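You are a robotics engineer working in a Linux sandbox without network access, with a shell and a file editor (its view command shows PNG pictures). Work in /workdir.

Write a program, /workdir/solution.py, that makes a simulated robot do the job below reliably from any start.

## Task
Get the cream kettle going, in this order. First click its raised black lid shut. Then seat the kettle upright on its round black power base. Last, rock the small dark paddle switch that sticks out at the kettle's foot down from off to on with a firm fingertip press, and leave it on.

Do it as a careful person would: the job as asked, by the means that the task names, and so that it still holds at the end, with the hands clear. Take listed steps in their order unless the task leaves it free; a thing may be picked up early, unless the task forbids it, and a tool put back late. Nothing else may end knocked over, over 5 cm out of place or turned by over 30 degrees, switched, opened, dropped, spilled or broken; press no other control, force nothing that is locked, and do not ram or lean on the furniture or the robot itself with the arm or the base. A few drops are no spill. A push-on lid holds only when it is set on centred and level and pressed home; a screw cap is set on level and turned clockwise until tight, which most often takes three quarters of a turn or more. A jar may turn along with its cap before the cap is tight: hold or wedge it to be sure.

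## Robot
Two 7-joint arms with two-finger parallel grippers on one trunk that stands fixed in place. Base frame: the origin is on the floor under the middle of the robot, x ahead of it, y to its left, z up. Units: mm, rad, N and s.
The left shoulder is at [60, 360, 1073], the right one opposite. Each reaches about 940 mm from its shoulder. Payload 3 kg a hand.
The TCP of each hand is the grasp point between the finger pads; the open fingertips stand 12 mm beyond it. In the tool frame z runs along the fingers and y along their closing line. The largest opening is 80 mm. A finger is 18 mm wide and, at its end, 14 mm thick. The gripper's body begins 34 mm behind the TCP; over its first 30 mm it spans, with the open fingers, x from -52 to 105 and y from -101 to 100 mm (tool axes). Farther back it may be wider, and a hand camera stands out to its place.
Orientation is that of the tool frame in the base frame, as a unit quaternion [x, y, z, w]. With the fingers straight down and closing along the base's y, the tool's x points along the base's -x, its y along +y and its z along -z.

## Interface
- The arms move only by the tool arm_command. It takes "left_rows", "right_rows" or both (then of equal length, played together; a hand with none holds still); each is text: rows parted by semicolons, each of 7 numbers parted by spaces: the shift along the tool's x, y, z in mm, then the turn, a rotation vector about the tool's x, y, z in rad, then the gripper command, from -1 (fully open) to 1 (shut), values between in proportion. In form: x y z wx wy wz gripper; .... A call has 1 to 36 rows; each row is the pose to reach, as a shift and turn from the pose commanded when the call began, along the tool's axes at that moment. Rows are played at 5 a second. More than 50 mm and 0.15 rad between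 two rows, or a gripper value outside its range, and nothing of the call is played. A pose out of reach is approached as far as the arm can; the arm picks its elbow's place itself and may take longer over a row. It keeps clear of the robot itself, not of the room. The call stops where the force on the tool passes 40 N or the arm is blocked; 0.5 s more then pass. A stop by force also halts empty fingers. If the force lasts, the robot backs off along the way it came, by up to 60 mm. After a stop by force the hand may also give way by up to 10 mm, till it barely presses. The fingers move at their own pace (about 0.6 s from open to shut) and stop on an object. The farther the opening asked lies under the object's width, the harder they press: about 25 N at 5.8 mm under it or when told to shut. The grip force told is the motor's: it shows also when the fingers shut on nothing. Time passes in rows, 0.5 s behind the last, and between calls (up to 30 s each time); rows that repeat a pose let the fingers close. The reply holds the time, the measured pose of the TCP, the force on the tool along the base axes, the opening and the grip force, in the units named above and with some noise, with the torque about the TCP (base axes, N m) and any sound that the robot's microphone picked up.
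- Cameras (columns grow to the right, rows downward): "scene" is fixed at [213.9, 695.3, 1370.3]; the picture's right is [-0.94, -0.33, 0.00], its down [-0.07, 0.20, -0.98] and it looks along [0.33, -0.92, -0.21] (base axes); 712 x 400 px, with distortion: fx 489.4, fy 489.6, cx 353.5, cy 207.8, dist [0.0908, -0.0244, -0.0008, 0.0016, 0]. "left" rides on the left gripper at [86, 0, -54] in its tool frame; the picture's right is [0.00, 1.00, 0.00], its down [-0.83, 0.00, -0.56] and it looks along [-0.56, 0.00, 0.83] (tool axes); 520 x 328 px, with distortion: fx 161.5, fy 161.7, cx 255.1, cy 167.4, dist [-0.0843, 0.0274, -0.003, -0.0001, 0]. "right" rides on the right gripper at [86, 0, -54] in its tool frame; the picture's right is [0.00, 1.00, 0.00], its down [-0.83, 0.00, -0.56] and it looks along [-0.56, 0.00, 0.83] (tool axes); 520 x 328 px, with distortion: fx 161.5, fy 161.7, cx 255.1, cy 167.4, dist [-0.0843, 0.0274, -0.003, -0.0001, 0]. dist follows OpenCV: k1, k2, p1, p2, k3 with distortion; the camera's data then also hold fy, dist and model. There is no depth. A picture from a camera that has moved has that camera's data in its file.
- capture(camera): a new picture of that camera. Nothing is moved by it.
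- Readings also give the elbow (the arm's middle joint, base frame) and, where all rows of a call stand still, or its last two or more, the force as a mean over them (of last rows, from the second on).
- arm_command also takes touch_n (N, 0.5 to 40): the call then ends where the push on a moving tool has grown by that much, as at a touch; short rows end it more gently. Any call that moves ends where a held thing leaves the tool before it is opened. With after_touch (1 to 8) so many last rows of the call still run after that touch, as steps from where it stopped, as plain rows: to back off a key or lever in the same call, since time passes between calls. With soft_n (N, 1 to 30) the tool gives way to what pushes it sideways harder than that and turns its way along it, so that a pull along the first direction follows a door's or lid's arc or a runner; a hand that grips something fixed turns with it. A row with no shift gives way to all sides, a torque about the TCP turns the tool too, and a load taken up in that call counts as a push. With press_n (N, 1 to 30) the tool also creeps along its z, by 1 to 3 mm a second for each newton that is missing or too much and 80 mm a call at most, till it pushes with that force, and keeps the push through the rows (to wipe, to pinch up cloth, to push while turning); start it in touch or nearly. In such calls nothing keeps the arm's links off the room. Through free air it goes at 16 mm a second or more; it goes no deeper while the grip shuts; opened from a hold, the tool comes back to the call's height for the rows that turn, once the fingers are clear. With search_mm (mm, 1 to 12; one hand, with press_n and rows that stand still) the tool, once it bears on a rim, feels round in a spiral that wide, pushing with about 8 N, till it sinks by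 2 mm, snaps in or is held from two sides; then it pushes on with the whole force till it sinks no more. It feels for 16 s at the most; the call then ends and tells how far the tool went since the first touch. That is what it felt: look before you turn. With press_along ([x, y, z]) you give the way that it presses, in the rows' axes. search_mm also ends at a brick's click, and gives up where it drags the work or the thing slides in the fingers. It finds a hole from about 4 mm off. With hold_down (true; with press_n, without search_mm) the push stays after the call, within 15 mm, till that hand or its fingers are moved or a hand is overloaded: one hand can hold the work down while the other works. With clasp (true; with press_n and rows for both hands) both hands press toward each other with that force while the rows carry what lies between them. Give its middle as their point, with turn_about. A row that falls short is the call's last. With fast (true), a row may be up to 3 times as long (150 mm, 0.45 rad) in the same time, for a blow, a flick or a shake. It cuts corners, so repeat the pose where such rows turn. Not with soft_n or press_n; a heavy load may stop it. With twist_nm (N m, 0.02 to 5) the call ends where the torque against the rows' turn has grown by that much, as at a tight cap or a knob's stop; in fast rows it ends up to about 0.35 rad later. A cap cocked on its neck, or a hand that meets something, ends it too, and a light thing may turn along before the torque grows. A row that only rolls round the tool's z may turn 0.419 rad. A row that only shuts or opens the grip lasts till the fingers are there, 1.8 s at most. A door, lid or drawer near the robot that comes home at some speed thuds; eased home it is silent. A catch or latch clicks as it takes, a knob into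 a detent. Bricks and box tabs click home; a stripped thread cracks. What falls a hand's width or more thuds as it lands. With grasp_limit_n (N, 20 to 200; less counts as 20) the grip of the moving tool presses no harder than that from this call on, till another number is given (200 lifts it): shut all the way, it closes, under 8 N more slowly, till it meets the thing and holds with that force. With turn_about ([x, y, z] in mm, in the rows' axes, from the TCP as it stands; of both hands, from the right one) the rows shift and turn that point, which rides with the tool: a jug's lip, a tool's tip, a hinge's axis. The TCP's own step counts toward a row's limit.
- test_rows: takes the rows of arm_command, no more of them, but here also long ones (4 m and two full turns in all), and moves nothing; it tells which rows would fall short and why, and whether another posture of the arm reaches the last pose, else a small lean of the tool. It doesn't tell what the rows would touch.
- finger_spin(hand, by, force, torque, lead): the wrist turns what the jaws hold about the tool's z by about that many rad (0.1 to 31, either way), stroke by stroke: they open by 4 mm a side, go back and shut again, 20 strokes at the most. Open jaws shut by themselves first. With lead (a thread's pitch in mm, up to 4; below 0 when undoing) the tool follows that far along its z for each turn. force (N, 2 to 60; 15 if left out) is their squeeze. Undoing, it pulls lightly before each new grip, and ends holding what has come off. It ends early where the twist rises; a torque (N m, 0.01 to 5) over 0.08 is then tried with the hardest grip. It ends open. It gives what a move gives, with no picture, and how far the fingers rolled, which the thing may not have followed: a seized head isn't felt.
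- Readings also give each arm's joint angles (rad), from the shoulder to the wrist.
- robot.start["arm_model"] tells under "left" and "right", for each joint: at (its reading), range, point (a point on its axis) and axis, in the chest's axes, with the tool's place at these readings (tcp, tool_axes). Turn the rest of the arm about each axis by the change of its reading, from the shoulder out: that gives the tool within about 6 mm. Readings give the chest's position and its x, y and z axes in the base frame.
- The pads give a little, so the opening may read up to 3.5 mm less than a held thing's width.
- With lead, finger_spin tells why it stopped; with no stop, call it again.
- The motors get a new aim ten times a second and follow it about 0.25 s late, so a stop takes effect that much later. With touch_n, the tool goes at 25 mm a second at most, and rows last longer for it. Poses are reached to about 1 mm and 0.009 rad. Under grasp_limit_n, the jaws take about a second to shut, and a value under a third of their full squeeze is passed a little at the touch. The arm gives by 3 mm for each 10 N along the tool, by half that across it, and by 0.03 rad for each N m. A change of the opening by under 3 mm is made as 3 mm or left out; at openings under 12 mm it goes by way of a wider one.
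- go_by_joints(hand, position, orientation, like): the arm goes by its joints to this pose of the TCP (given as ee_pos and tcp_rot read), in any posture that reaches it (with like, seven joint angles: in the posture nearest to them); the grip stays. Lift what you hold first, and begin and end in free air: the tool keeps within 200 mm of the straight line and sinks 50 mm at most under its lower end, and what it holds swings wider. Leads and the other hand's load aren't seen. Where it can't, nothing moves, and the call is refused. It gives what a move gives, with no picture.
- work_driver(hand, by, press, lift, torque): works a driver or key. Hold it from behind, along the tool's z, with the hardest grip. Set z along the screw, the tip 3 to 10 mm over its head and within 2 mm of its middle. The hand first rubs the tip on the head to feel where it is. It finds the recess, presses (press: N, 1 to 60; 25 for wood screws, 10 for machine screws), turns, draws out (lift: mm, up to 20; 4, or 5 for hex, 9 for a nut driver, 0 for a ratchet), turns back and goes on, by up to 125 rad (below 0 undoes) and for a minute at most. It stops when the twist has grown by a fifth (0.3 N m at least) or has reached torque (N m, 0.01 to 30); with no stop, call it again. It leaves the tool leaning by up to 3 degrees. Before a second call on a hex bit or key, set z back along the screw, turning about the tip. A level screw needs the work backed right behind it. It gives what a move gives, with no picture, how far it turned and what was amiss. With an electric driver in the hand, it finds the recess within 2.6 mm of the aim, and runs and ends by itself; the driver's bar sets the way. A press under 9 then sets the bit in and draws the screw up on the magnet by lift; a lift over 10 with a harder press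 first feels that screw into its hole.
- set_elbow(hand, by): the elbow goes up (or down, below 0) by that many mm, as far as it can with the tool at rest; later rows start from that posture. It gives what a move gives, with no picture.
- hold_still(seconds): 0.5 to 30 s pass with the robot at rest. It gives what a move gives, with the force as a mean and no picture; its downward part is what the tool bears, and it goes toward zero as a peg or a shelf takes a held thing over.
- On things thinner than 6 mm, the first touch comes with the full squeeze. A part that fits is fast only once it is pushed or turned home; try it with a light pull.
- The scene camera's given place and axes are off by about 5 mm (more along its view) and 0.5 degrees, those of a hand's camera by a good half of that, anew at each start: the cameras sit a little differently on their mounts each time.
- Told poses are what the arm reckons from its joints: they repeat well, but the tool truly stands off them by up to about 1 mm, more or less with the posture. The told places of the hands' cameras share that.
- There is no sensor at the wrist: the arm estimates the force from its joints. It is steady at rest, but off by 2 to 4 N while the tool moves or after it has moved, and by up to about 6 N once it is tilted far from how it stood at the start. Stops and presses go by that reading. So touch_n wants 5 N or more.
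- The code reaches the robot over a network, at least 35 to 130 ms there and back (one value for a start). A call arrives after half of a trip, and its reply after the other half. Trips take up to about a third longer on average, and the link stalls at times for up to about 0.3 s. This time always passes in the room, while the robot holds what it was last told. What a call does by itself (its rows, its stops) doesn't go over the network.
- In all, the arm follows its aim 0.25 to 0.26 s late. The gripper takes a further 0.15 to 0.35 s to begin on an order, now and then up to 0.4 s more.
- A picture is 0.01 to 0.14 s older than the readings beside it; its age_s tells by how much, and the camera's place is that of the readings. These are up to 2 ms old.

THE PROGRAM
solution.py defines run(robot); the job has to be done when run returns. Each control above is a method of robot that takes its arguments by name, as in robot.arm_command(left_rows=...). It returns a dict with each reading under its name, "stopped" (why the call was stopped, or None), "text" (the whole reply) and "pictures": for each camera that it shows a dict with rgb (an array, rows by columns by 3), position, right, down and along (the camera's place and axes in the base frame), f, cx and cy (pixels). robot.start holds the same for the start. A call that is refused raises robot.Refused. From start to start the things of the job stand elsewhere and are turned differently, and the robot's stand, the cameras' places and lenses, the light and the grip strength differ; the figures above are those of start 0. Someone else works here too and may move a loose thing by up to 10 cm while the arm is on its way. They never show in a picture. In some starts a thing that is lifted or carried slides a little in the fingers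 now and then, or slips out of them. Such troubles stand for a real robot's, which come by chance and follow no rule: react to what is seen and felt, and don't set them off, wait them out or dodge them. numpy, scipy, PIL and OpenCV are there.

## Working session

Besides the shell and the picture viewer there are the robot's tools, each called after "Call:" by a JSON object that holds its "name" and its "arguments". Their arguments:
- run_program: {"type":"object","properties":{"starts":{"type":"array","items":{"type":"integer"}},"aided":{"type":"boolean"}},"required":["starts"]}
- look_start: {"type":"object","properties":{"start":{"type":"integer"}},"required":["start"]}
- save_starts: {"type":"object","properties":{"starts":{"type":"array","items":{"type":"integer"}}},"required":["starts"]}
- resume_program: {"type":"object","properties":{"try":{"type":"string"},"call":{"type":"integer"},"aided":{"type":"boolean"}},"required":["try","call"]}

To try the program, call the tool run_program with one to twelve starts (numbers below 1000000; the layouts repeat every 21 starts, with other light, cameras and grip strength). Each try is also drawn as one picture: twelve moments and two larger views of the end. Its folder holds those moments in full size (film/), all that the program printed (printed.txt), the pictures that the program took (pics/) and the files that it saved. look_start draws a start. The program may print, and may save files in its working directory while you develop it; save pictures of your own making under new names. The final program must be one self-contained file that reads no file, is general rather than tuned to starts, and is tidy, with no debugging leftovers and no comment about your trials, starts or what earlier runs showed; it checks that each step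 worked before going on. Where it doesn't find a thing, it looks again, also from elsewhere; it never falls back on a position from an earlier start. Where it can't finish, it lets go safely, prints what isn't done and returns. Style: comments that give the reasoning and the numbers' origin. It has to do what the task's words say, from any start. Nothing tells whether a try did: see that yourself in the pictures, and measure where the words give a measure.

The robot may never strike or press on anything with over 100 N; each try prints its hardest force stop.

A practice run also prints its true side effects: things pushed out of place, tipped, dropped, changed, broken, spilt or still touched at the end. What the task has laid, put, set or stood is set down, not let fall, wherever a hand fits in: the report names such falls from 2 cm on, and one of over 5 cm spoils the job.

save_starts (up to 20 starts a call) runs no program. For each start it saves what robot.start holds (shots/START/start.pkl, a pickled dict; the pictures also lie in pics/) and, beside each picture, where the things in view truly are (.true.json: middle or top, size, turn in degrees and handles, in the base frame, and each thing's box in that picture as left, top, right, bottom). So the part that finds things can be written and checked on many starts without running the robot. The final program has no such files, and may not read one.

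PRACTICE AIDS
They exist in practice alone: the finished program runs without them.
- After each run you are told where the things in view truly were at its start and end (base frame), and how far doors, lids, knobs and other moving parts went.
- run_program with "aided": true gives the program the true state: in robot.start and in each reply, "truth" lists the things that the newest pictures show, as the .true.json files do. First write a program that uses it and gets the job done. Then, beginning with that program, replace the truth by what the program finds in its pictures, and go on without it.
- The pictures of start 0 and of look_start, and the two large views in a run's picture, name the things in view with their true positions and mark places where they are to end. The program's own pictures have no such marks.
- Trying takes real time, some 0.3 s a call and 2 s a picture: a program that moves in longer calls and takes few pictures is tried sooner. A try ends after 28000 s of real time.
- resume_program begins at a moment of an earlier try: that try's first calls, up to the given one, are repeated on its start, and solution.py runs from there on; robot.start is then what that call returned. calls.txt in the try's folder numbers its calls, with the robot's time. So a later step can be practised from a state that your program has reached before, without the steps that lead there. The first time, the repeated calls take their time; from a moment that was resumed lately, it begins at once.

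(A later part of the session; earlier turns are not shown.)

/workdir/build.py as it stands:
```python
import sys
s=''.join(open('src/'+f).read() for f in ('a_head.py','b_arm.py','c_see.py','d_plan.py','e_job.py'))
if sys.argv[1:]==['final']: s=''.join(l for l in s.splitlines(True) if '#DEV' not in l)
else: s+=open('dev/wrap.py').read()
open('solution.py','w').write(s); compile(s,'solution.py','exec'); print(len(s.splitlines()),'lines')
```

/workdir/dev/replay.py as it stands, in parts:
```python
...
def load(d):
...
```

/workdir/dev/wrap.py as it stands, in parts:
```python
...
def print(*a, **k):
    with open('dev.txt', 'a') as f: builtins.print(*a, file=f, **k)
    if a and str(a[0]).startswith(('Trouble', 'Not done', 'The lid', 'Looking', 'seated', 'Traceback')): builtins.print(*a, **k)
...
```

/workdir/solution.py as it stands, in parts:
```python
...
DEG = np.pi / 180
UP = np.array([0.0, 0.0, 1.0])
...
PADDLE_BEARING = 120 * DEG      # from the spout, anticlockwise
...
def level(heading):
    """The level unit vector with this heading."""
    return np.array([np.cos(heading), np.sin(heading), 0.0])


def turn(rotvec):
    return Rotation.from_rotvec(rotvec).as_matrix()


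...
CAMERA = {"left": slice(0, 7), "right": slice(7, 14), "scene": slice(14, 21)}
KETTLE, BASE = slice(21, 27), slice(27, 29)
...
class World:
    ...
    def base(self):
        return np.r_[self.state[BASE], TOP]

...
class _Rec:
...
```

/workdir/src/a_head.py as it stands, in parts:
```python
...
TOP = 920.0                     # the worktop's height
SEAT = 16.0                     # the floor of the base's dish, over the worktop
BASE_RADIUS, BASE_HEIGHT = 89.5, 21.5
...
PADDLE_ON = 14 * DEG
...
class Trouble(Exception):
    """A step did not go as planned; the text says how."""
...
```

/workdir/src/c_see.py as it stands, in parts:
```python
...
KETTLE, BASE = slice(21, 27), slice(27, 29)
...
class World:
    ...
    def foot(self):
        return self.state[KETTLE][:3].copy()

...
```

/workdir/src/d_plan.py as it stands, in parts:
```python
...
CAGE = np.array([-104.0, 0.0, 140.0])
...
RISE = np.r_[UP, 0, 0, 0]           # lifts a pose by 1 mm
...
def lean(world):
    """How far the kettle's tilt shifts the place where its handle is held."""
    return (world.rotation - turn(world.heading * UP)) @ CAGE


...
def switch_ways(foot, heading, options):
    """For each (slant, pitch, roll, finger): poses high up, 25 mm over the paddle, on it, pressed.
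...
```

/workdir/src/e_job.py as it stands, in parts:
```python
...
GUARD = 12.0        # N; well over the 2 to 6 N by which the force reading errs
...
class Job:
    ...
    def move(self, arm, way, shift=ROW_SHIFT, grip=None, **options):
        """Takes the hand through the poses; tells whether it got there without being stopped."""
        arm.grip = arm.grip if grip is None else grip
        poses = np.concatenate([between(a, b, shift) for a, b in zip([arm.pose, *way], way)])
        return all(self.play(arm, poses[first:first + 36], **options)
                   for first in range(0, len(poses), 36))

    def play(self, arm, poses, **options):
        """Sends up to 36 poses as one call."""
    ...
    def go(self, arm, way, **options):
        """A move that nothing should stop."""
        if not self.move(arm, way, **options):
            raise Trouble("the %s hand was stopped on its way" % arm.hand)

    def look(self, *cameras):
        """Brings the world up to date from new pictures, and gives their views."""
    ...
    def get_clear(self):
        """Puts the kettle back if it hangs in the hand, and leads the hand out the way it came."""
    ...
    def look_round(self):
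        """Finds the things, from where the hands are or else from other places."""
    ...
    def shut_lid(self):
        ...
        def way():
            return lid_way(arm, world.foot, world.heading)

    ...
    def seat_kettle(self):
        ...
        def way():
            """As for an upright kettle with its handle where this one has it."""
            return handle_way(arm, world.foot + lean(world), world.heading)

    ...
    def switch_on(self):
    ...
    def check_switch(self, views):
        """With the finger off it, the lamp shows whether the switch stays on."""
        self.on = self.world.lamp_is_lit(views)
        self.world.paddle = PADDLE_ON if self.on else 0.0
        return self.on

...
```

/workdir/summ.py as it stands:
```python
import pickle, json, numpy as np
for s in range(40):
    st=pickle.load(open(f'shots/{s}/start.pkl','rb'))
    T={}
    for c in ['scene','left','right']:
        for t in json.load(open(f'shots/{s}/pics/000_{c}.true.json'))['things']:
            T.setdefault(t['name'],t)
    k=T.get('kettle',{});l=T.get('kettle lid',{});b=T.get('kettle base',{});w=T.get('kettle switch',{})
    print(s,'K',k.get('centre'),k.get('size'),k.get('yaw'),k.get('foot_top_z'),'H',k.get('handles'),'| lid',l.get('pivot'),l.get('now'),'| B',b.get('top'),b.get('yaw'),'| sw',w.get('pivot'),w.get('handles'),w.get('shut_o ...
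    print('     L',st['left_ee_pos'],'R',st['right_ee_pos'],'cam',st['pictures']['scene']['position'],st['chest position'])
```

View /tmp/m.png

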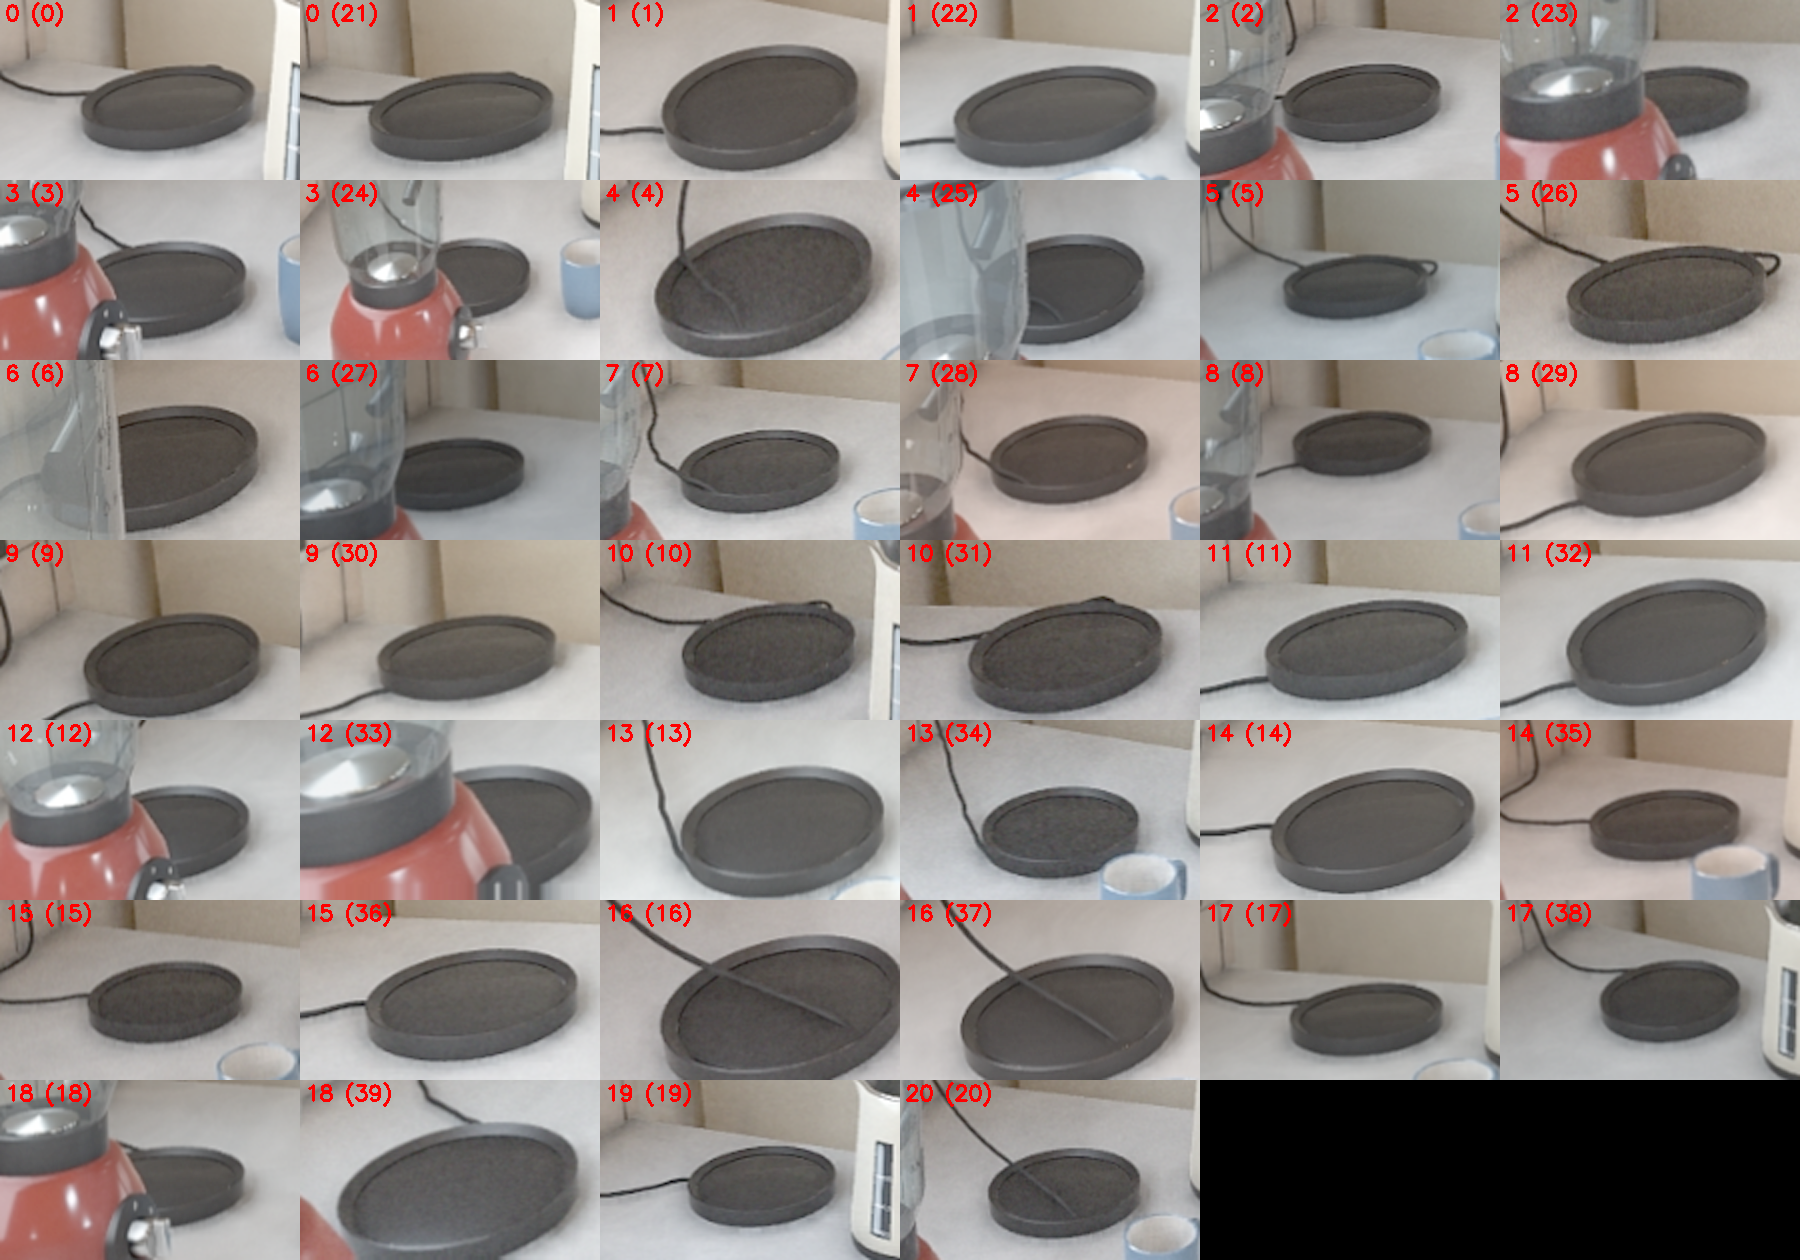

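```bash
cd /workdir; ls -d runs/*start4 runs/*start16 runs/*start20; for d in runs/*start4 runs/*start16 runs/*start20; do echo == $d; tail -12 $d/printed.txt | cut -c1-220; python3 - $d <<'EOF'
import sys,pickle
log=pickle.load(open(sys.argv[1]+'/log.pkl','rb'))
last={}
for e in log:
    rep=e[-1] if isinstance(e,tuple) else e
    for t in rep.get('truth',[]):
        if t['name'].startswith('kettle'): last[t['name']+('T' if 'top' in t else '')]={k:v for k,v in t.items() if k in('centre','top','yaw','tilt','now','size','foot_top_z')}
for k,v in last.items(): print('   ',k,v)
EOF
done
```

```text
runs/007_start16
runs/007_start4
runs/009_start20
== runs/007_start4
   q [0.485, -0.262, 0.415, 2.719, -2.794, 0.913, -0.113] [37.0, 335.1, 1398.0]
       i [[549.0, -120.0, 1018.0], -180.0, 0, [920.0, 1116.0]]
[j] t=27.3 p=[ 415.3   -6.  1062.2] err [-65.2 -56.  -27.8] 0.409 F=[-1.3, 0.7, 2.8] T=[0.14, 0.47, 0.01] gap=80.0 gf=0.0 stop=None
   q [0.476, -0.269, 0.398, 2.716, -2.854, 0.888, -0.086] [36.0, 337.0, 1397.9]
       j [[549.0, -120.0, 1018.0], -180.0, 0, [920.0, 1116.0]]
[k] t=30.4 p=[ 389.9 -189.6 1060.7] err [-0.6  0.4  0.7] 0.006 F=[-1.8, -1.6, 6.6] T=[-0.39, 1.0, 0.09] gap=80.0 gf=0.1 stop=None
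   q [0.881, 0.658, 0.63, 1.689, -1.679, 2.011, -0.866] [179.1, 138.9, 1282.0]
       k [[549.0, -120.0, 1018.0], -180.0, 0, [920.0, 1116.0]]
[l] t=31.8 p=[ 391.  -120.3 1009.8] err [ 0.5 -0.3 -0.2] 0.006 F=[-2.5, -2.7, 4.8] T=[0.11, 0.76, 0.43] gap=80.0 gf=0.1 stop=None
   q [0.677, 0.335, 0.642, 2.283, -1.92, 1.573, -0.613] [159.0, 216.9, 1350.1]
       l [[549.0, -120.0, 1018.0], -180.0, 0, [920.0, 1116.0]]
       end [[549.0, -120.0, 1018.0], -180.0, 0, [920.0, 1116.0]]
    kettle lid {'centre': [527.0, -121.0, 1176.0], 'now': 81.8}
    kettle {'centre': [549.0, -120.0, 1018.0], 'size': [219.0, 156.0, 196.0], 'yaw': -180.0, 'tilt': 0, 'foot_top_z': [920.0, 1116.0]}
    kettle baseT {'top': [844.0, 18.0, 937.0], 'size': [20.0, 20.0], 'yaw': -164.0}
    kettle switch {'centre': [525.0, -23.0, 942.0], 'now': 0.0}
    kettle base {'centre': [844.0, 18.0, 931.0], 'size': [179.0, 179.0, 23.0], 'yaw': 36.0, 'tilt': 0, 'foot_top_z': [920.0, 943.0]}
    kettle base cord {'centre': [957.0, -35.0, 961.0]}
    kettle base plug {'centre': [1083.0, -180.0, 1060.0], 'size': [36.0, 40.0, 43.0], 'yaw': -90.0, 'tilt': 90, 'foot_top_z': [1040.0, 1080.0]}
== runs/007_start16
   q [0.372, -0.278, 0.531, 2.717, -2.798, 0.892, -0.077] [28.0, 328.1, 1396.0]
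       i [[549.0, -120.0, 1018.0], -180.0, 0, [920.0, 1116.0]]
[j] t=27.4 p=[ 415.4   -6.  1061.5] err [-65.1 -56.  -28.5] 0.407 F=[2.2, 0.1, -3.3] T=[-0.42, -0.28, 0.18] gap=80.0 gf=0.0 stop=None
   q [0.108, -0.339, 0.782, 2.709, -2.859, 0.857, 0.054] [3.8, 308.1, 1391.0]
       j [[549.0, -120.0, 1018.0], -180.0, 0, [920.0, 1116.0]]
[k] t=30.5 p=[ 390.4 -188.9 1059.3] err [-0.1  1.1 -0.7] 0.003 F=[2.2, 0.9, -1.3] T=[0.08, -0.43, 0.14] gap=80.0 gf=0.0 stop=None
   q [0.677, 0.787, 0.918, 1.7, -1.862, 2.168, -0.895] [221.2, 146.0, 1261.1]
       k [[549.0, -120.0, 1018.0], -180.0, 0, [920.0, 1116.0]]
[l] t=32.2 p=[ 391.2 -121.  1010.3] err [ 0.7 -1.   0.3] 0.005 F=[3.0, 0.6, -1.6] T=[-0.09, -0.25, 0.25] gap=80.0 gf=0.1 stop=None
   q [0.321, 0.496, 1.03, 2.293, -2.046, 1.752, -0.684] [215.9, 233.9, 1331.0]
       l [[549.0, -120.0, 1018.0], -180.0, 0, [920.0, 1116.0]]
       end [[549.0, -120.0, 1018.0], -180.0, 0, [920.0, 1116.0]]
    kettle lid {'centre': [527.0, -120.0, 1176.0], 'now': 81.8}
    kettle {'centre': [549.0, -120.0, 1018.0], 'size': [219.0, 156.0, 196.0], 'yaw': -180.0, 'tilt': 0, 'foot_top_z': [920.0, 1116.0]}
    kettle baseT {'top': [795.0, -28.0, 937.0], 'size': [20.0, 20.0], 'yaw': -121.0}
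    kettle switch {'centre': [525.0, -23.0, 942.0], 'now': 0.0}
    kettle base {'centre': [795.0, -28.0, 931.0], 'size': [179.0, 179.0, 23.0], 'yaw': 79.0, 'tilt': 0, 'foot_top_z': [920.0, 943.0]}
    kettle base cord {'centre': [905.0, -78.0, 965.0]}
    kettle base plug {'centre': [1083.0, -180.0, 1060.0], 'size': [36.0, 40.0, 43.0], 'yaw': -90.0, 'tilt': 90, 'foot_top_z': [1040.0, 1080.0]}
== runs/009_start20
    kettle lid {'centre': [829.0, -34.0, 1138.0], 'now': -0.0}
    kettle {'centre': [804.0, -29.0, 1037.0], 'size': [219.0, 156.0, 196.0], 'yaw': -179.0, 'tilt': 3, 'foot_top_z': [932.0, 1142.0]}
    kettle baseT {'top': [838.0, -24.0, 937.0], 'size': [20.0, 20.0], 'yaw': -152.0}
    kettle switch {'centre': [781.0, 70.0, 965.0], 'now': 0.0}
    kettle base {'centre': [839.0, -24.0, 931.0], 'size': [179.0, 179.0, 23.0], 'yaw': 47.0, 'tilt': 0, 'foot_top_z': [920.0, 943.0]}
    kettle base cord {'centre': [961.0, -67.0, 962.0]}
    kettle base plug {'centre': [1133.0, -180.0, 1060.0], 'size': [36.0, 40.0, 43.0], 'yaw': -90.0, 'tilt': 90, 'foot_top_z': [1040.0, 1080.0]}
```

```bash
cd /workdir; python3 - <<'EOF'
import sys; sys.path.insert(0,'dev'); from ed import F
f=F('src/d_plan.py')
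f('''def lean(world):
    """How far the kettle's tilt shifts the place where its handle is held."""
    return (world.rotation - turn(world.heading * UP)) @ CAGE
''','''def lean(world, point):
    """How far the kettle's tilt shifts this point of it."""
    return (world.rotation - turn(world.heading * UP)) @ point
''')
f('''STAND_OFF = 90.0 ''','''# On the paddle's top, which reaches from 97 to 126 mm off the kettle's axis.
PRESS = 115 * level(PADDLE_BEARING) + 24 * UP
STAND_OFF = 90.0 ''')
f('''Its lowest point is aimed at the paddle's top, 115 mm from the
    kettle's axis: the paddle reaches from 97 to 126 mm, and its end goes down by 10 mm.''','''Its lowest point is aimed at the paddle, which goes down by 10 mm.''')
f('''foot + 115 * level(heading + PADDLE_BEARING) + 24 * UP - ''','''foot + turn(heading * UP) @ PRESS - ''')
f=F('src/e_job.py')
f('world.foot + lean(world), world','world.foot + lean(world, CAGE), world')
f('lean(self.world)[:2]','lean(self.world, CAGE)[:2]')
f('switch_ways(world.foot, world.heading, hold[None])','switch_ways(world.foot + lean(world, PRESS), world.heading, hold[None])')
EOF
python3 build.py; cp solution.py /tmp/base.py
cat >> solution.py <<'EOF'
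def _run(robot):
    job = Job(robot); w = job.world
    job.look_round(); job.shut_lid()
    if abs(w.base[0] - 833) < 3 and w.base[1] < -140:
        print('seated no: pressing on the worktop')
    else:
        try: job.seat_kettle()
        except Trouble as t: print('Trouble', t)
    try: job.switch_on()
    except Trouble as t: print('Trouble', t); job.get_clear()
    print('seated.. on', job.on, w.foot - w.seat, w.state[KETTLE][3:5] / DEG)
    robot.hold_still(seconds=5); print('seated.. later', job.check_switch(job.look(*CAMERA)))
EOF
```

```text
1300 lines
```

Call:
{"name": "run_program", "arguments": {"starts": [0,4,16,20], "aided": true}}

```text
start 0: the program ran to its end; ended at 85 s after 41 calls; force stops 0; side effects: none; picture: runs/015_start0/film.png
truly, at the start (base frame, mm): kettle lid middle [527.0, -71.0, 1176.0], turned to 81.8 degrees (shut 0.0, open 82.0); kettle middle [549.0, -70.0, 1018.0], turned -180.0 degrees; kettle base top [833.0, -154.0, 937.0], turned -7.0 degrees; kettle switch middle [525.0, 27.0, 942.0], turned to 0.0 degrees (shut 0.0, open 14.0); fridge door middle [441.0, -669.0, 1262.0], turned to 0.0 degrees (shut 0.0, open 112.0)
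truly, at the end (base frame, mm): kettle lid middle [577.0, -71.0, 1119.0], turned to -0.0 degrees (shut 0.0, open 82.0); kettle middle [549.0, -70.0, 1018.0], turned 180.0 degrees; kettle base top [833.0, -154.0, 937.0], turned -7.0 degrees; kettle switch middle [525.0, 27.0, 942.0], turned to 0.0 degrees (shut 0.0, open 14.0); tea mug middle [596.0, 183.0, 964.0], turned -105.0 degrees; fridge door middle [441.0, -669.0, 1262.0], turned to 0.0 degrees (shut 0.0, open 112.0)
truly, parts that move: kettle lid turns from 0 (shut) to 82 (open) degrees: 81.8 at the start, -0 to 81.8 on the way, -0 at the end; kettle switch turns from 0 (shut) to 14 (open) degrees: 0 at the start, 0 to 14 on the way, 0 at the end; fridge door turns from 0 (shut) to 112 (open) degrees: 0 at the start, 0 to 0 on the way, 0 at the end; candle drawer slides from 0 (shut) to 457 (open) mm: 0 at the start, 0 to 0 on the way, 0 at the end; blender speed dial turns from 0 (shut) to 120 (open) degrees: 0 at the start, 0 to 0 on the way, 0 at the end
seated no: pressing on the worktop
Trouble the switch did not stay on
seated.. on False [-253.6   84.2  -16.1] [-0.  0.]
seated.. later False

start 4: the program ran to its end; ended at 143 s after 72 calls; force stops 0; side effects: none; picture: runs/015_start4/film.png
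truly, at the start (base frame, mm): kettle lid middle [527.0, -121.0, 1176.0], turned to 81.8 degrees (shut 0.0, open 82.0); kettle middle [549.0, -120.0, 1018.0], turned -180.0 degrees; kettle base top [844.0, 18.0, 937.0], turned -164.0 degrees; kettle switch middle [525.0, -23.0, 942.0], turned to 0.0 degrees (shut 0.0, open 14.0)
truly, at the end (base frame, mm): kettle lid middle [837.0, 8.0, 1138.0], turned to -0.0 degrees (shut 0.0, open 82.0); kettle middle [813.0, 3.0, 1036.0], turned -159.0 degrees; kettle switch middle [759.0, 88.0, 953.0], turned to 14.0 degrees (shut 0.0, open 14.0); blender lid middle [800.0, 350.0, 1282.0], turned -90.0 degrees; blender jug middle [800.0, 325.0, 1173.0], turned -90.0 degrees; blender drive middle [800.0, 350.0, 1066.0], turned to -0.0 degrees (shut 0.0, open 180.0); tea mug middle [596.0, 133.0, 964.0], turned -105.0 degrees; blender speed dial middle [707.0, 350.0, 1005.0], turned to 0.0 degrees (shut 0.0, open 120.0); blender middle [800.0, 350.0, 995.0], turned -90.0 degrees; kettle base middle [844.0, 18.0, 931.0], turned 36.0 degrees; kettle base cord middle [957.0, -35.0, 959.0]; kitchen window right handle middle [1098.0, 127.0, 1425.0], turned to 0.0 degrees (shut 0.0, open 90.0)
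truly, parts that move: kettle lid turns from 0 (shut) to 82 (open) degrees: 81.8 at the start, -0 to 81.8 on the way, -0 at the end; kettle switch turns from 0 (shut) to 14 (open) degrees: 0 at the start, 0 to 14 on the way, 14 at the end; candle drawer slides from 0 (shut) to 457 (open) mm: 0 at the start, 0 to 0 on the way, 0 at the end; blender drive turns from 0 (shut) to 180 (open) degrees: -0 at the start, -0 to -0 on the way, -0 at the end; blender speed dial turns from 0 (shut) to 120 (open) degrees: 0 at the start, 0 to 0 on the way, 0 at the end; kitchen window right handle turns from 0 (shut) to 90 (open) degrees: 0 at the start, 0 to 0 on the way, 0 at the end
seated? [0.5 0.2 3.4] 2.4896108782701725
Trouble the kettle does not sit home on its base
seated.. on True [0.7 0.  3.3] [ 2.3 -1.1]
seated.. later True

start 16: the program ran to its end; ended at 146 s after 72 calls; force stops 0; side effects: none; picture: runs/015_start16/film.png
truly, at the start (base frame, mm): kettle lid middle [527.0, -120.0, 1176.0], turned to 81.8 degrees (shut 0.0, open 82.0); kettle middle [549.0, -120.0, 1018.0], turned -180.0 degrees; kettle base top [795.0, -28.0, 937.0], turned -121.0 degrees; kettle switch middle [525.0, -23.0, 942.0], turned to 0.0 degrees (shut 0.0, open 14.0); blender lid middle [800.0, 350.0, 1282.0], turned -90.0 degrees; tea mug middle [595.0, 134.0, 964.0], turned -105.0 degrees; blender jug middle [800.0, 325.0, 1173.0], turned -90.0 degrees
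truly, at the end (base frame, mm): kettle lid middle [782.0, -44.0, 1140.0], turned to -0.0 degrees (shut 0.0, open 82.0); kettle middle [759.0, -40.0, 1038.0], turned -172.0 degrees; kettle switch middle [727.0, 57.0, 957.0], turned to 14.0 degrees (shut 0.0, open 14.0); blender lid middle [800.0, 350.0, 1282.0], turned -90.0 degrees; blender jug middle [800.0, 325.0, 1173.0], turned -90.0 degrees; tea mug middle [595.0, 134.0, 964.0], turned -105.0 degrees; blender speed dial middle [707.0, 350.0, 1005.0], turned to 0.0 degrees (shut 0.0, open 120.0); blender middle [800.0, 350.0, 995.0], turned -90.0 degrees; kettle base middle [795.0, -28.0, 931.0], turned 79.0 degrees; kettle base cord middle [905.0, -78.0, 963.0]
truly, parts that move: kettle lid turns from 0 (shut) to 82 (open) degrees: 81.8 at the start, -0 to 81.8 on the way, -0 at the end; kettle switch turns from 0 (shut) to 14 (open) degrees: 0 at the start, 0 to 14 on the way, 14 at the end; candle drawer slides from 0 (shut) to 457 (open) mm: 0 at the start, 0 to 0 on the way, 0 at the end; blender speed dial turns from 0 (shut) to 120 (open) degrees: 0 at the start, 0 to 0 on the way, 0 at the end; blender drive turns from 0 (shut) to 180 (open) degrees: -0 at the start, -0 to -0 on the way, -0 at the end
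seated? [ 0.2 -0.9  5.8] 4.486538352580049
Trouble the kettle does not sit home on its base
seated.. on True [-0.2 -0.7  5.9] [ 3.9 -2.2]
seated.. later True

start 20: the program ran to its end; ended at 149 s after 74 calls; force stops 0; side effects: none; picture: runs/015_start20/film.png
truly, at the start (base frame, mm): kettle lid middle [577.0, -121.0, 1176.0], turned to 81.8 degrees (shut 0.0, open 82.0); kettle middle [599.0, -120.0, 1018.0], turned -180.0 degrees; kettle base top [838.0, -24.0, 937.0], turned -152.0 degrees; kettle switch middle [575.0, -23.0, 942.0], turned to 0.0 degrees (shut 0.0, open 14.0)
truly, at the end (base frame, mm): kettle lid middle [828.0, -35.0, 1138.0], turned to -0.0 degrees (shut 0.0, open 82.0); kettle middle [804.0, -33.0, 1037.0], turned -174.0 degrees; kettle switch middle [772.0, 63.0, 955.0], turned to 14.0 degrees (shut 0.0, open 14.0); blender lid middle [850.0, 350.0, 1282.0], turned -90.0 degrees; blender jug middle [850.0, 325.0, 1173.0], turned -90.0 degrees; blender drive middle [850.0, 350.0, 1066.0], turned to -0.0 degrees (shut 0.0, open 180.0); tea mug middle [646.0, 133.0, 964.0], turned -105.0 degrees; blender speed dial middle [757.0, 350.0, 1005.0], turned to 0.0 degrees (shut 0.0, open 120.0); blender middle [850.0, 350.0, 995.0], turned -90.0 degrees; kettle base middle [839.0, -24.0, 931.0], turned 47.0 degrees; kettle base cord middle [960.0, -68.0, 962.0]; kitchen window right handle middle [1148.0, 127.0, 1425.0], turned to 0.0 degrees (shut 0.0, open 90.0)
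truly, parts that move: kettle lid turns from 0 (shut) to 82 (open) degrees: 81.8 at the start, -0 to 81.8 on the way, -0 at the end; kettle switch turns from 0 (shut) to 14 (open) degrees: 0 at the start, 0 to 14 on the way, 14 at the end; candle drawer slides from 0 (shut) to 457 (open) mm: 0 at the start, 0 to 0 on the way, 0 at the end; blender speed dial turns from 0 (shut) to 120 (open) degrees: 0 at the start, 0 to 0 on the way, 0 at the end; blender drive turns from 0 (shut) to 180 (open) degrees: -0 at the start, -0 to -0 on the way, -0 at the end; kitchen window right handle turns from 0 (shut) to 90 (open) degrees: 0 at the start, 0 to 0 on the way, 0 at the end
seated? [-1.  -1.1  3.9] 2.96075865340197
Trouble the kettle does not sit home on its base
seated.. on True [-1.3 -0.6  3.8] [ 2.6 -1.2]
seated.. later True
```

```bash
cd /workdir; for s in 0 16; do grep -B2 -A9 "^depth" runs/015_start$s/dev.txt | cut -c1-170; done; python3 dev/summ.py runs/014*[268] runs/014*35 runs/015*
```

```text
      est foot [580.8 -71.3 919.9] hd -0.2 tilt [0. 0.] base [ 834.4 -155.6] | ERR K [ 0.5 -1.2 -0.1] yaw -0.2 (tilt 0) B [ 1.4 -1.6] sw 0.0 lid -0.0
  move left 73.2 [478.9  14.4 948.4] [-75.2  65.    0. ] miss 5.9 F [-0.4  0.1 11.8] gap 79.5 None ['heard: click']
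depth 10.21981475250277
  move left 74.3 [ 476.4   24.8 1024.4] [-75.2  65.    0. ] miss 1.5 F [1.8 0.3 0.6] gap 79.9 None ['heard: click']
      see ['left', 'scene'] {'kettle': 0.82, 'base': 0.96} [237, 113, 0, 1, 0] []
      est foot [580.7 -71.3 919.9] hd -0.2 tilt [0. 0.] base [ 834.5 -155.5] | ERR K [ 0.5 -1.2 -0.1] yaw -0.2 (tilt 0) B [ 1.5 -1.5] sw 0.0 lid -0.0
  move left 77.2 [ 461.4   81.8 1251. ] [-75.2  65.    0. ] miss 1.3 F [1.9 0.5 1.5] gap 79.9 None []
      see ['left', 'right', 'scene'] {'kettle': 0.9, 'base': 0.92} [363, 145, 0, 0, 0] []
      est foot [580.8 -71.3 919.9] hd -0.2 tilt [-0.  0.] base [ 834.3 -155.5] | ERR K [ 0.5 -1.2 -0.1] yaw -0.2 (tilt 0) B [ 1.3 -1.5] sw 0.0 lid -0.0
      lamp [ -4. -11.  -0. -18. -12.]
Trouble the switch did not stay on
seated.. on False [-253.6   84.2  -16.1] [-0.  0.]
      est foot [795.8 -28.6 941.9] hd 7.7 tilt [ 3.9 -2.2] base [795.9 -28.1] | ERR K [ 2.1 -0.3  0.1] yaw -0.3 (tilt 5) B [ 0.9 -0.1] sw -0.0 lid -0.0
  move left 134.6 [746.1 103.6 971.1] [-22.3  65.  180. ] miss 3.3 F [1.3 1.6 4.9] gap 79.8 None ['heard: click']
depth 12.865618470115578
  move left 135.6 [ 735.6  107.2 1044.9] [-22.3  65.  180. ] miss 0.4 F [ 1.5  0.  -2.3] gap 80.0 None []
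      see ['left', 'scene'] {'kettle': 0.98, 'base': 0.98} [234, 106, 0, 8, 0] []
      est foot [795.8 -28.7 941.8] hd 7.7 tilt [ 3.9 -2.2] base [795.9 -28. ] | ERR K [2.1 0.6 0.1] yaw -0.3 (tilt 5) B [ 0.9 -0. ] sw 14.0 lid -0.0
  move left 138.5 [ 680.6  129.7 1250.3] [-22.3  65.  180. ] miss 0.4 F [ 2.1 -0.5 -1.8] gap 80.0 None []
      see ['left', 'right', 'scene'] {'kettle': 0.97, 'base': 0.97} [293, 95, 0, 9, 0] []
      est foot [795.7 -28.7 941.9] hd 7.7 tilt [ 3.9 -2.2] base [795.9 -28. ] | ERR K [2.  0.6 0.1] yaw -0.3 (tilt 5) B [ 0.9 -0. ] sw 14.0 lid -0.0
      lamp [192. 198. 125.  -0. 197.]
seated.. on True [-0.2 -0.7  5.9] [ 3.9 -2.2]
      see ['left', 'right', 'scene'] {'kettle': 0.97, 'base': 0.94} [289, 96, 0, 6, 0] []
014_start28 minshare 0.80 0.89 err 1.8 1.1 mug 72 74 74 74 | STOP@27.5; lid 0 16 17; lid 82 0 16; carry 0.07 left 0.0 7.41; seated? [-0.5 -0.7 0. ] 0.44; press 0.08 left [ 0. 57.5 15. ] 0.0; press 0.03 left [ 0. 57.5 15. ] 0.0; depth 10.49; [199. 0. 182. -0. 171.]
014_start32 minshare 0.79 0.84 err 1.9 0.9 mug 75 75 75 73 | STOP@27.5; lid 0 21 23; lid 82 1 36; carry 0.06 left 0.0 -0.03; seated? [-1.7 0.1 -0.1] 0.39; press 0.06 left [ 0. 57.5 -15. ] 0.0; press 0.01 left [ 0. 57.5 -15. ] 0.0; depth 9.89; [197. 200. 169. -0. 197.]
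014_start36 minshare 0.82 0.89 err 1.2 0.9 mug 72 76 76 76 | STOP@29.3; lid 0 25 26; lid 82 0 30; carry 0.06 left 0.0 7.46; seated? [-0.6 -0. 0. ] 0.31; press 0.06 left [-15. 57.5 15. ] 0.0; press 0.01 left [-15. 57.5 15. ] 0.0; STOP@118.4; depth 9.38; [207. 196. 173. 0. 194.]
014_start35 minshare 0.81 0.88 err 0.9 1.0 mug 79 79 79 79 | STOP@28.8; lid 0 15 17; lid 82 0 19; carry 0.10 left 0.0 15.03; seated? [-1.3 -1. 0.1] 0.34; press 0.09 left [-15. 57.5 15. ] 0.0; press 0.04 left [-15. 57.5 15. ] 0.0; depth 9.64; [204. 137. 200. -0. 138.]
015_start0 minshare 0.82 0.86 err 1.3 2.1 mug 72 72 72 72 | STOP@27.6; lid 0 19 21; lid 82 0 34; seated no: pressing on the worktop; press 0.17 left [-15. 65. 0.] 1.0; press 0.12 left [-15. 65. 0.] 1.0; depth 10.21; [ -4. -11. -0. -18. -12.]; Trouble the switch did not stay on; seated.. on False [-253.6 84.2 -16.1] [-0. 0.]; [ -1. -16. -11.]; seated.. later False
015_start16 minshare 0.78 0.88 err 2.4 1.1 mug 77 77 77 73 | STOP@28.2; lid 0 23 27; lid 82 0 22; carry 0.28 left 0.0 7.34; seated? [ 0.2 -0.9 5.8] 4.48; Trouble the kettle does not sit home on its base; press 0.28 left [ 30. 65. 180.] 1.0; press 0.22 left [ 30. 65. 180.] 1.0; depth 12.86; [192. 198. 125. -0. 197.]; seated.. on True [-0.2 -0.7 5.9] [ 3.9 -2.2]; [110. -0. 199.]; seated.. later True
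015_start20 minshare 0.78 0.88 err 2.2 2.0 mug 76 72 74 74 | STOP@29.9; lid 0 18 18; lid 82 0 15; carry 0.29 left 0.0 7.51; seated? [-1. -1.1 3.9] 2.96; Trouble the kettle does not sit home on its base; press 0.25 left [-15. 50. 120.] 0.0; press 0.21 left [-15. 50. 120.] 0.0; depth 13.79; [197. 167. 152. 0. 166.]; seated.. on True [-1.3 -0.6 3.8] [ 2.6 -1.2]; [162. 0. 168.]; seated.. later True
015_start4 minshare 0.80 0.87 err 0.8 1.1 mug 76 76 76 76 | STOP@27.8; lid 0 19 22; lid 82 0 17; carry 0.24 left -50.0 22.39; seated? [0.5 0.2 3.4] 2.48; Trouble the kettle does not sit home on its base; press 0.17 left [ 0. 57.5 15. ] 0.0; press 0.15 left [ 0. 57.5 15. ] 0.0; depth 12.81; [197. -0. 184. -0. 204.]; seated.. on True [0.7 0. 3.3] [ 2.3 -1.1]; [186. -0. 206.]; seated.. later True
```

View /workdir/runs/015_start16/film.png

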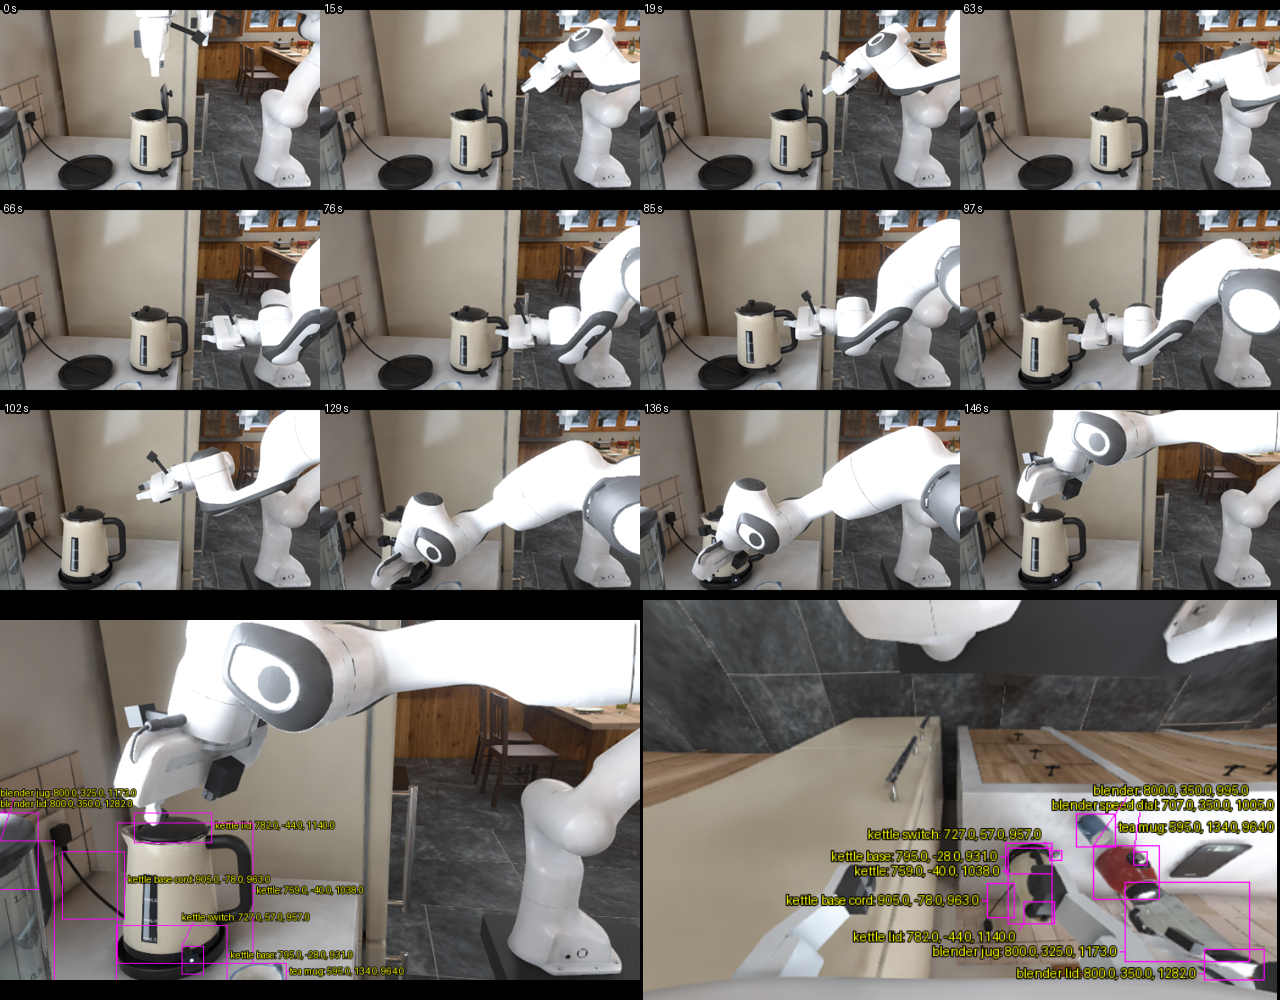

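```bash
cd /workdir; python3 - <<'EOF'
import sys; sys.path.insert(0,'dev'); from ed import F
f=F('src/a_head.py')
f('''BASE_RADIUS, BASE_HEIGHT = 89.5, 21.5
''','''BASE_HEIGHT = 21.5
PLAY = 4.0                      # of the kettle's foot in the dish, to each side
CORD = 6.0                      # the thickness of the base's cord, which may lie across the dish
''')
f("only 2 mm of play","only 4 mm of play")
f=F('src/c_see.py')
f('''np.r_[loose[BASE], TOP + SEAT]) < 6:''','''np.r_[loose[BASE], TOP + SEAT]) < CORD + PLAY:''')
f('''hidden = abs(self.foot[2] - TOP - SEAT) < 2''','''hidden = -2 < self.foot[2] - TOP - SEAT < CORD + 2''')
f=F('src/e_job.py')
f('''np.linalg.norm(world.foot - world.seat) > 8:''','''np.linalg.norm(world.foot - world.seat) > CORD + PLAY:''')
f('''        # On the rim it would stand 3 mm higher and lean by 3 degrees.
        off = world.foot - world.seat
        print('seated?', off, world.tilt / DEG)  #DEV
        self.seated = np.hypot(*off[:2]) < 5 and abs(off[2]) < 2.5 and world.tilt < 1.5 * DEG
        self.get_clear()
        if not self.seated:
            raise Trouble("the kettle does not sit home on its base")
''','''        # Caught on the rim it stands 3 mm high and off the middle by more than its play.  On the
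        # cord it stands high too, and leans by up to 5 degrees, but is in the middle and has power.
        aside, high = np.hypot(*(world.foot - world.seat)[:2]), (world.foot - world.seat)[2]
        print('seated?', world.foot - world.seat, world.tilt / DEG)  #DEV
        flat = aside < PLAY + 1 and abs(high) < 2 and world.tilt < 1.5 * DEG
        on_cord = aside < PLAY - 1 and 0 < high < CORD + 1.5 and world.tilt < 6 * DEG
        self.seated = flat or on_cord
        self.get_clear()
        if not self.seated:
            raise Trouble("the kettle does not sit home on its base")
        if not flat:
            print("The kettle is centred but stands %.0f mm high, as on the base's cord." % high)
''')
f('''        high, over, on, pressed = way()''','''        high, over, on, pressed = way()''')
f('''        # The switch snaps over at about 5 N.  Going 6 mm past its stop makes the press a firm one.
        self.clicked = False
        self.move(arm, [on + 6 * RISE, pressed - 6 * RISE], shift=2, touch_n=GUARD)
        print('depth', on[2] - arm.position[2])  #DEV
        world.paddle = PADDLE_ON if self.clicked else 0.0
        self.go(arm, [over + 0.15 * (high - over)])
''','''        # Going 6 mm past the switch's stop presses with some 10 N; it takes 29 N to tip the kettle.
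        # One that rocks on the cord gives way first, and is followed further.
        self.clicked = False
        if self.move(arm, [pressed - 6 * RISE], shift=2, touch_n=GUARD) and not self.clicked:
            self.move(arm, [pressed - 18 * RISE], shift=2, touch_n=8)
        print('depth', on[2] - arm.position[2])  #DEV
        snapped, self.clicked = self.clicked, False
        self.go(arm, [over + 0.15 * (high - over)])
        sprang_back = snapped and self.clicked
        world.paddle = PADDLE_ON if snapped and not sprang_back else 0.0
''')
f('''            raise Trouble("the switch did not stay on")
''','''            # The switch latches only while the kettle sits home.
            self.seated = not sprang_back
            raise Trouble("the switch did not stay on")
''')
f=F('dev/wrap.py')
f("'The lid', ","'The ', ")
EOF
grep -n "BASE_RADIUS" src/*; python3 build.py
```

```text
1313 lines
```

```bash
cd /workdir; cat > dev/inject.py <<'EOF'

# ---- fault injection (development only)
import sys as _sys
_BASES = {0: (833, -154), 1: (841, -9), 2: (937, 58), 3: (884, 167), 4: (844, 18), 5: (917, -109), 6: (732, 654), 7: (884, 8), 8: (944, -115), 9: (940, -166), 10: (871, -182), 11: (891, -31), 12: (898, 185), 13: (881, 80), 14: (903, -26), 15: (874, -38), 16: (795, -28), 17: (866, -87), 18: (887, 140), 19: (853, -155), 20: (838, -24)}
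_S = dict(layout=None, n={}, over=False)
_note = _Rec.note
_print = print
def print(*a, **k):
    if a and str(a[0]).startswith('Trouble'): _S['over'] = True
    _print(*a, **k)
def _inject(s, job):
    _note(s, job); w = job.world
    if _S['layout'] is None: _S['layout'] = min(_BASES, key=lambda k: np.linalg.norm(w.base[:2] - _BASES[k]))
    f = _sys._getframe(); chain = []
    while f: chain.append(f.f_code.co_name); f = f.f_back
    where = next(n for n in ('survey', 'carry', 'pick_up', 'seat_kettle', 'shut_lid', 'switch_on', 'look_round') if n in chain)
    n = _S['n'][where] = _S['n'].get(where, 0) + 1
    if _S['over']: return
    for wh, first, last, what, d in PLAN.get(_S['layout'], []):
        if wh == where and first <= n <= last:
            print('      inject', wh, n, what, d)
            if what == 'K': w.state[21:23] += d
            elif what == 'B': w.state[BASE] += d
            elif what == 'H': w.state[26] += d * DEG
            elif what == 'drop': job.move(job.working, [job.working.pose], grip=-1); job.working.grip = d
            elif what == 'raise': raise Trouble('injected')
_Rec.note = _inject
EOF
cp solution.py /tmp/base.py; cat dev/inject.py >> solution.py; cat >> solution.py <<'EOF'
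PLAN = {0: [('look_round', 1, 1, 'K', (-40, 60))], 1: [('pick_up', 1, 1, 'K', (-15, 15))], 2: [('survey', 1, 1, 'B', (-50, -60))],
        5: [('carry', 2, 9, 'B', (-9, 8))], 7: [('carry', 2, 9, 'B', (-25, -25))], 11: [('carry', 2, 2, 'drop', -1)]}
EOF
```

```text
(no output)
```

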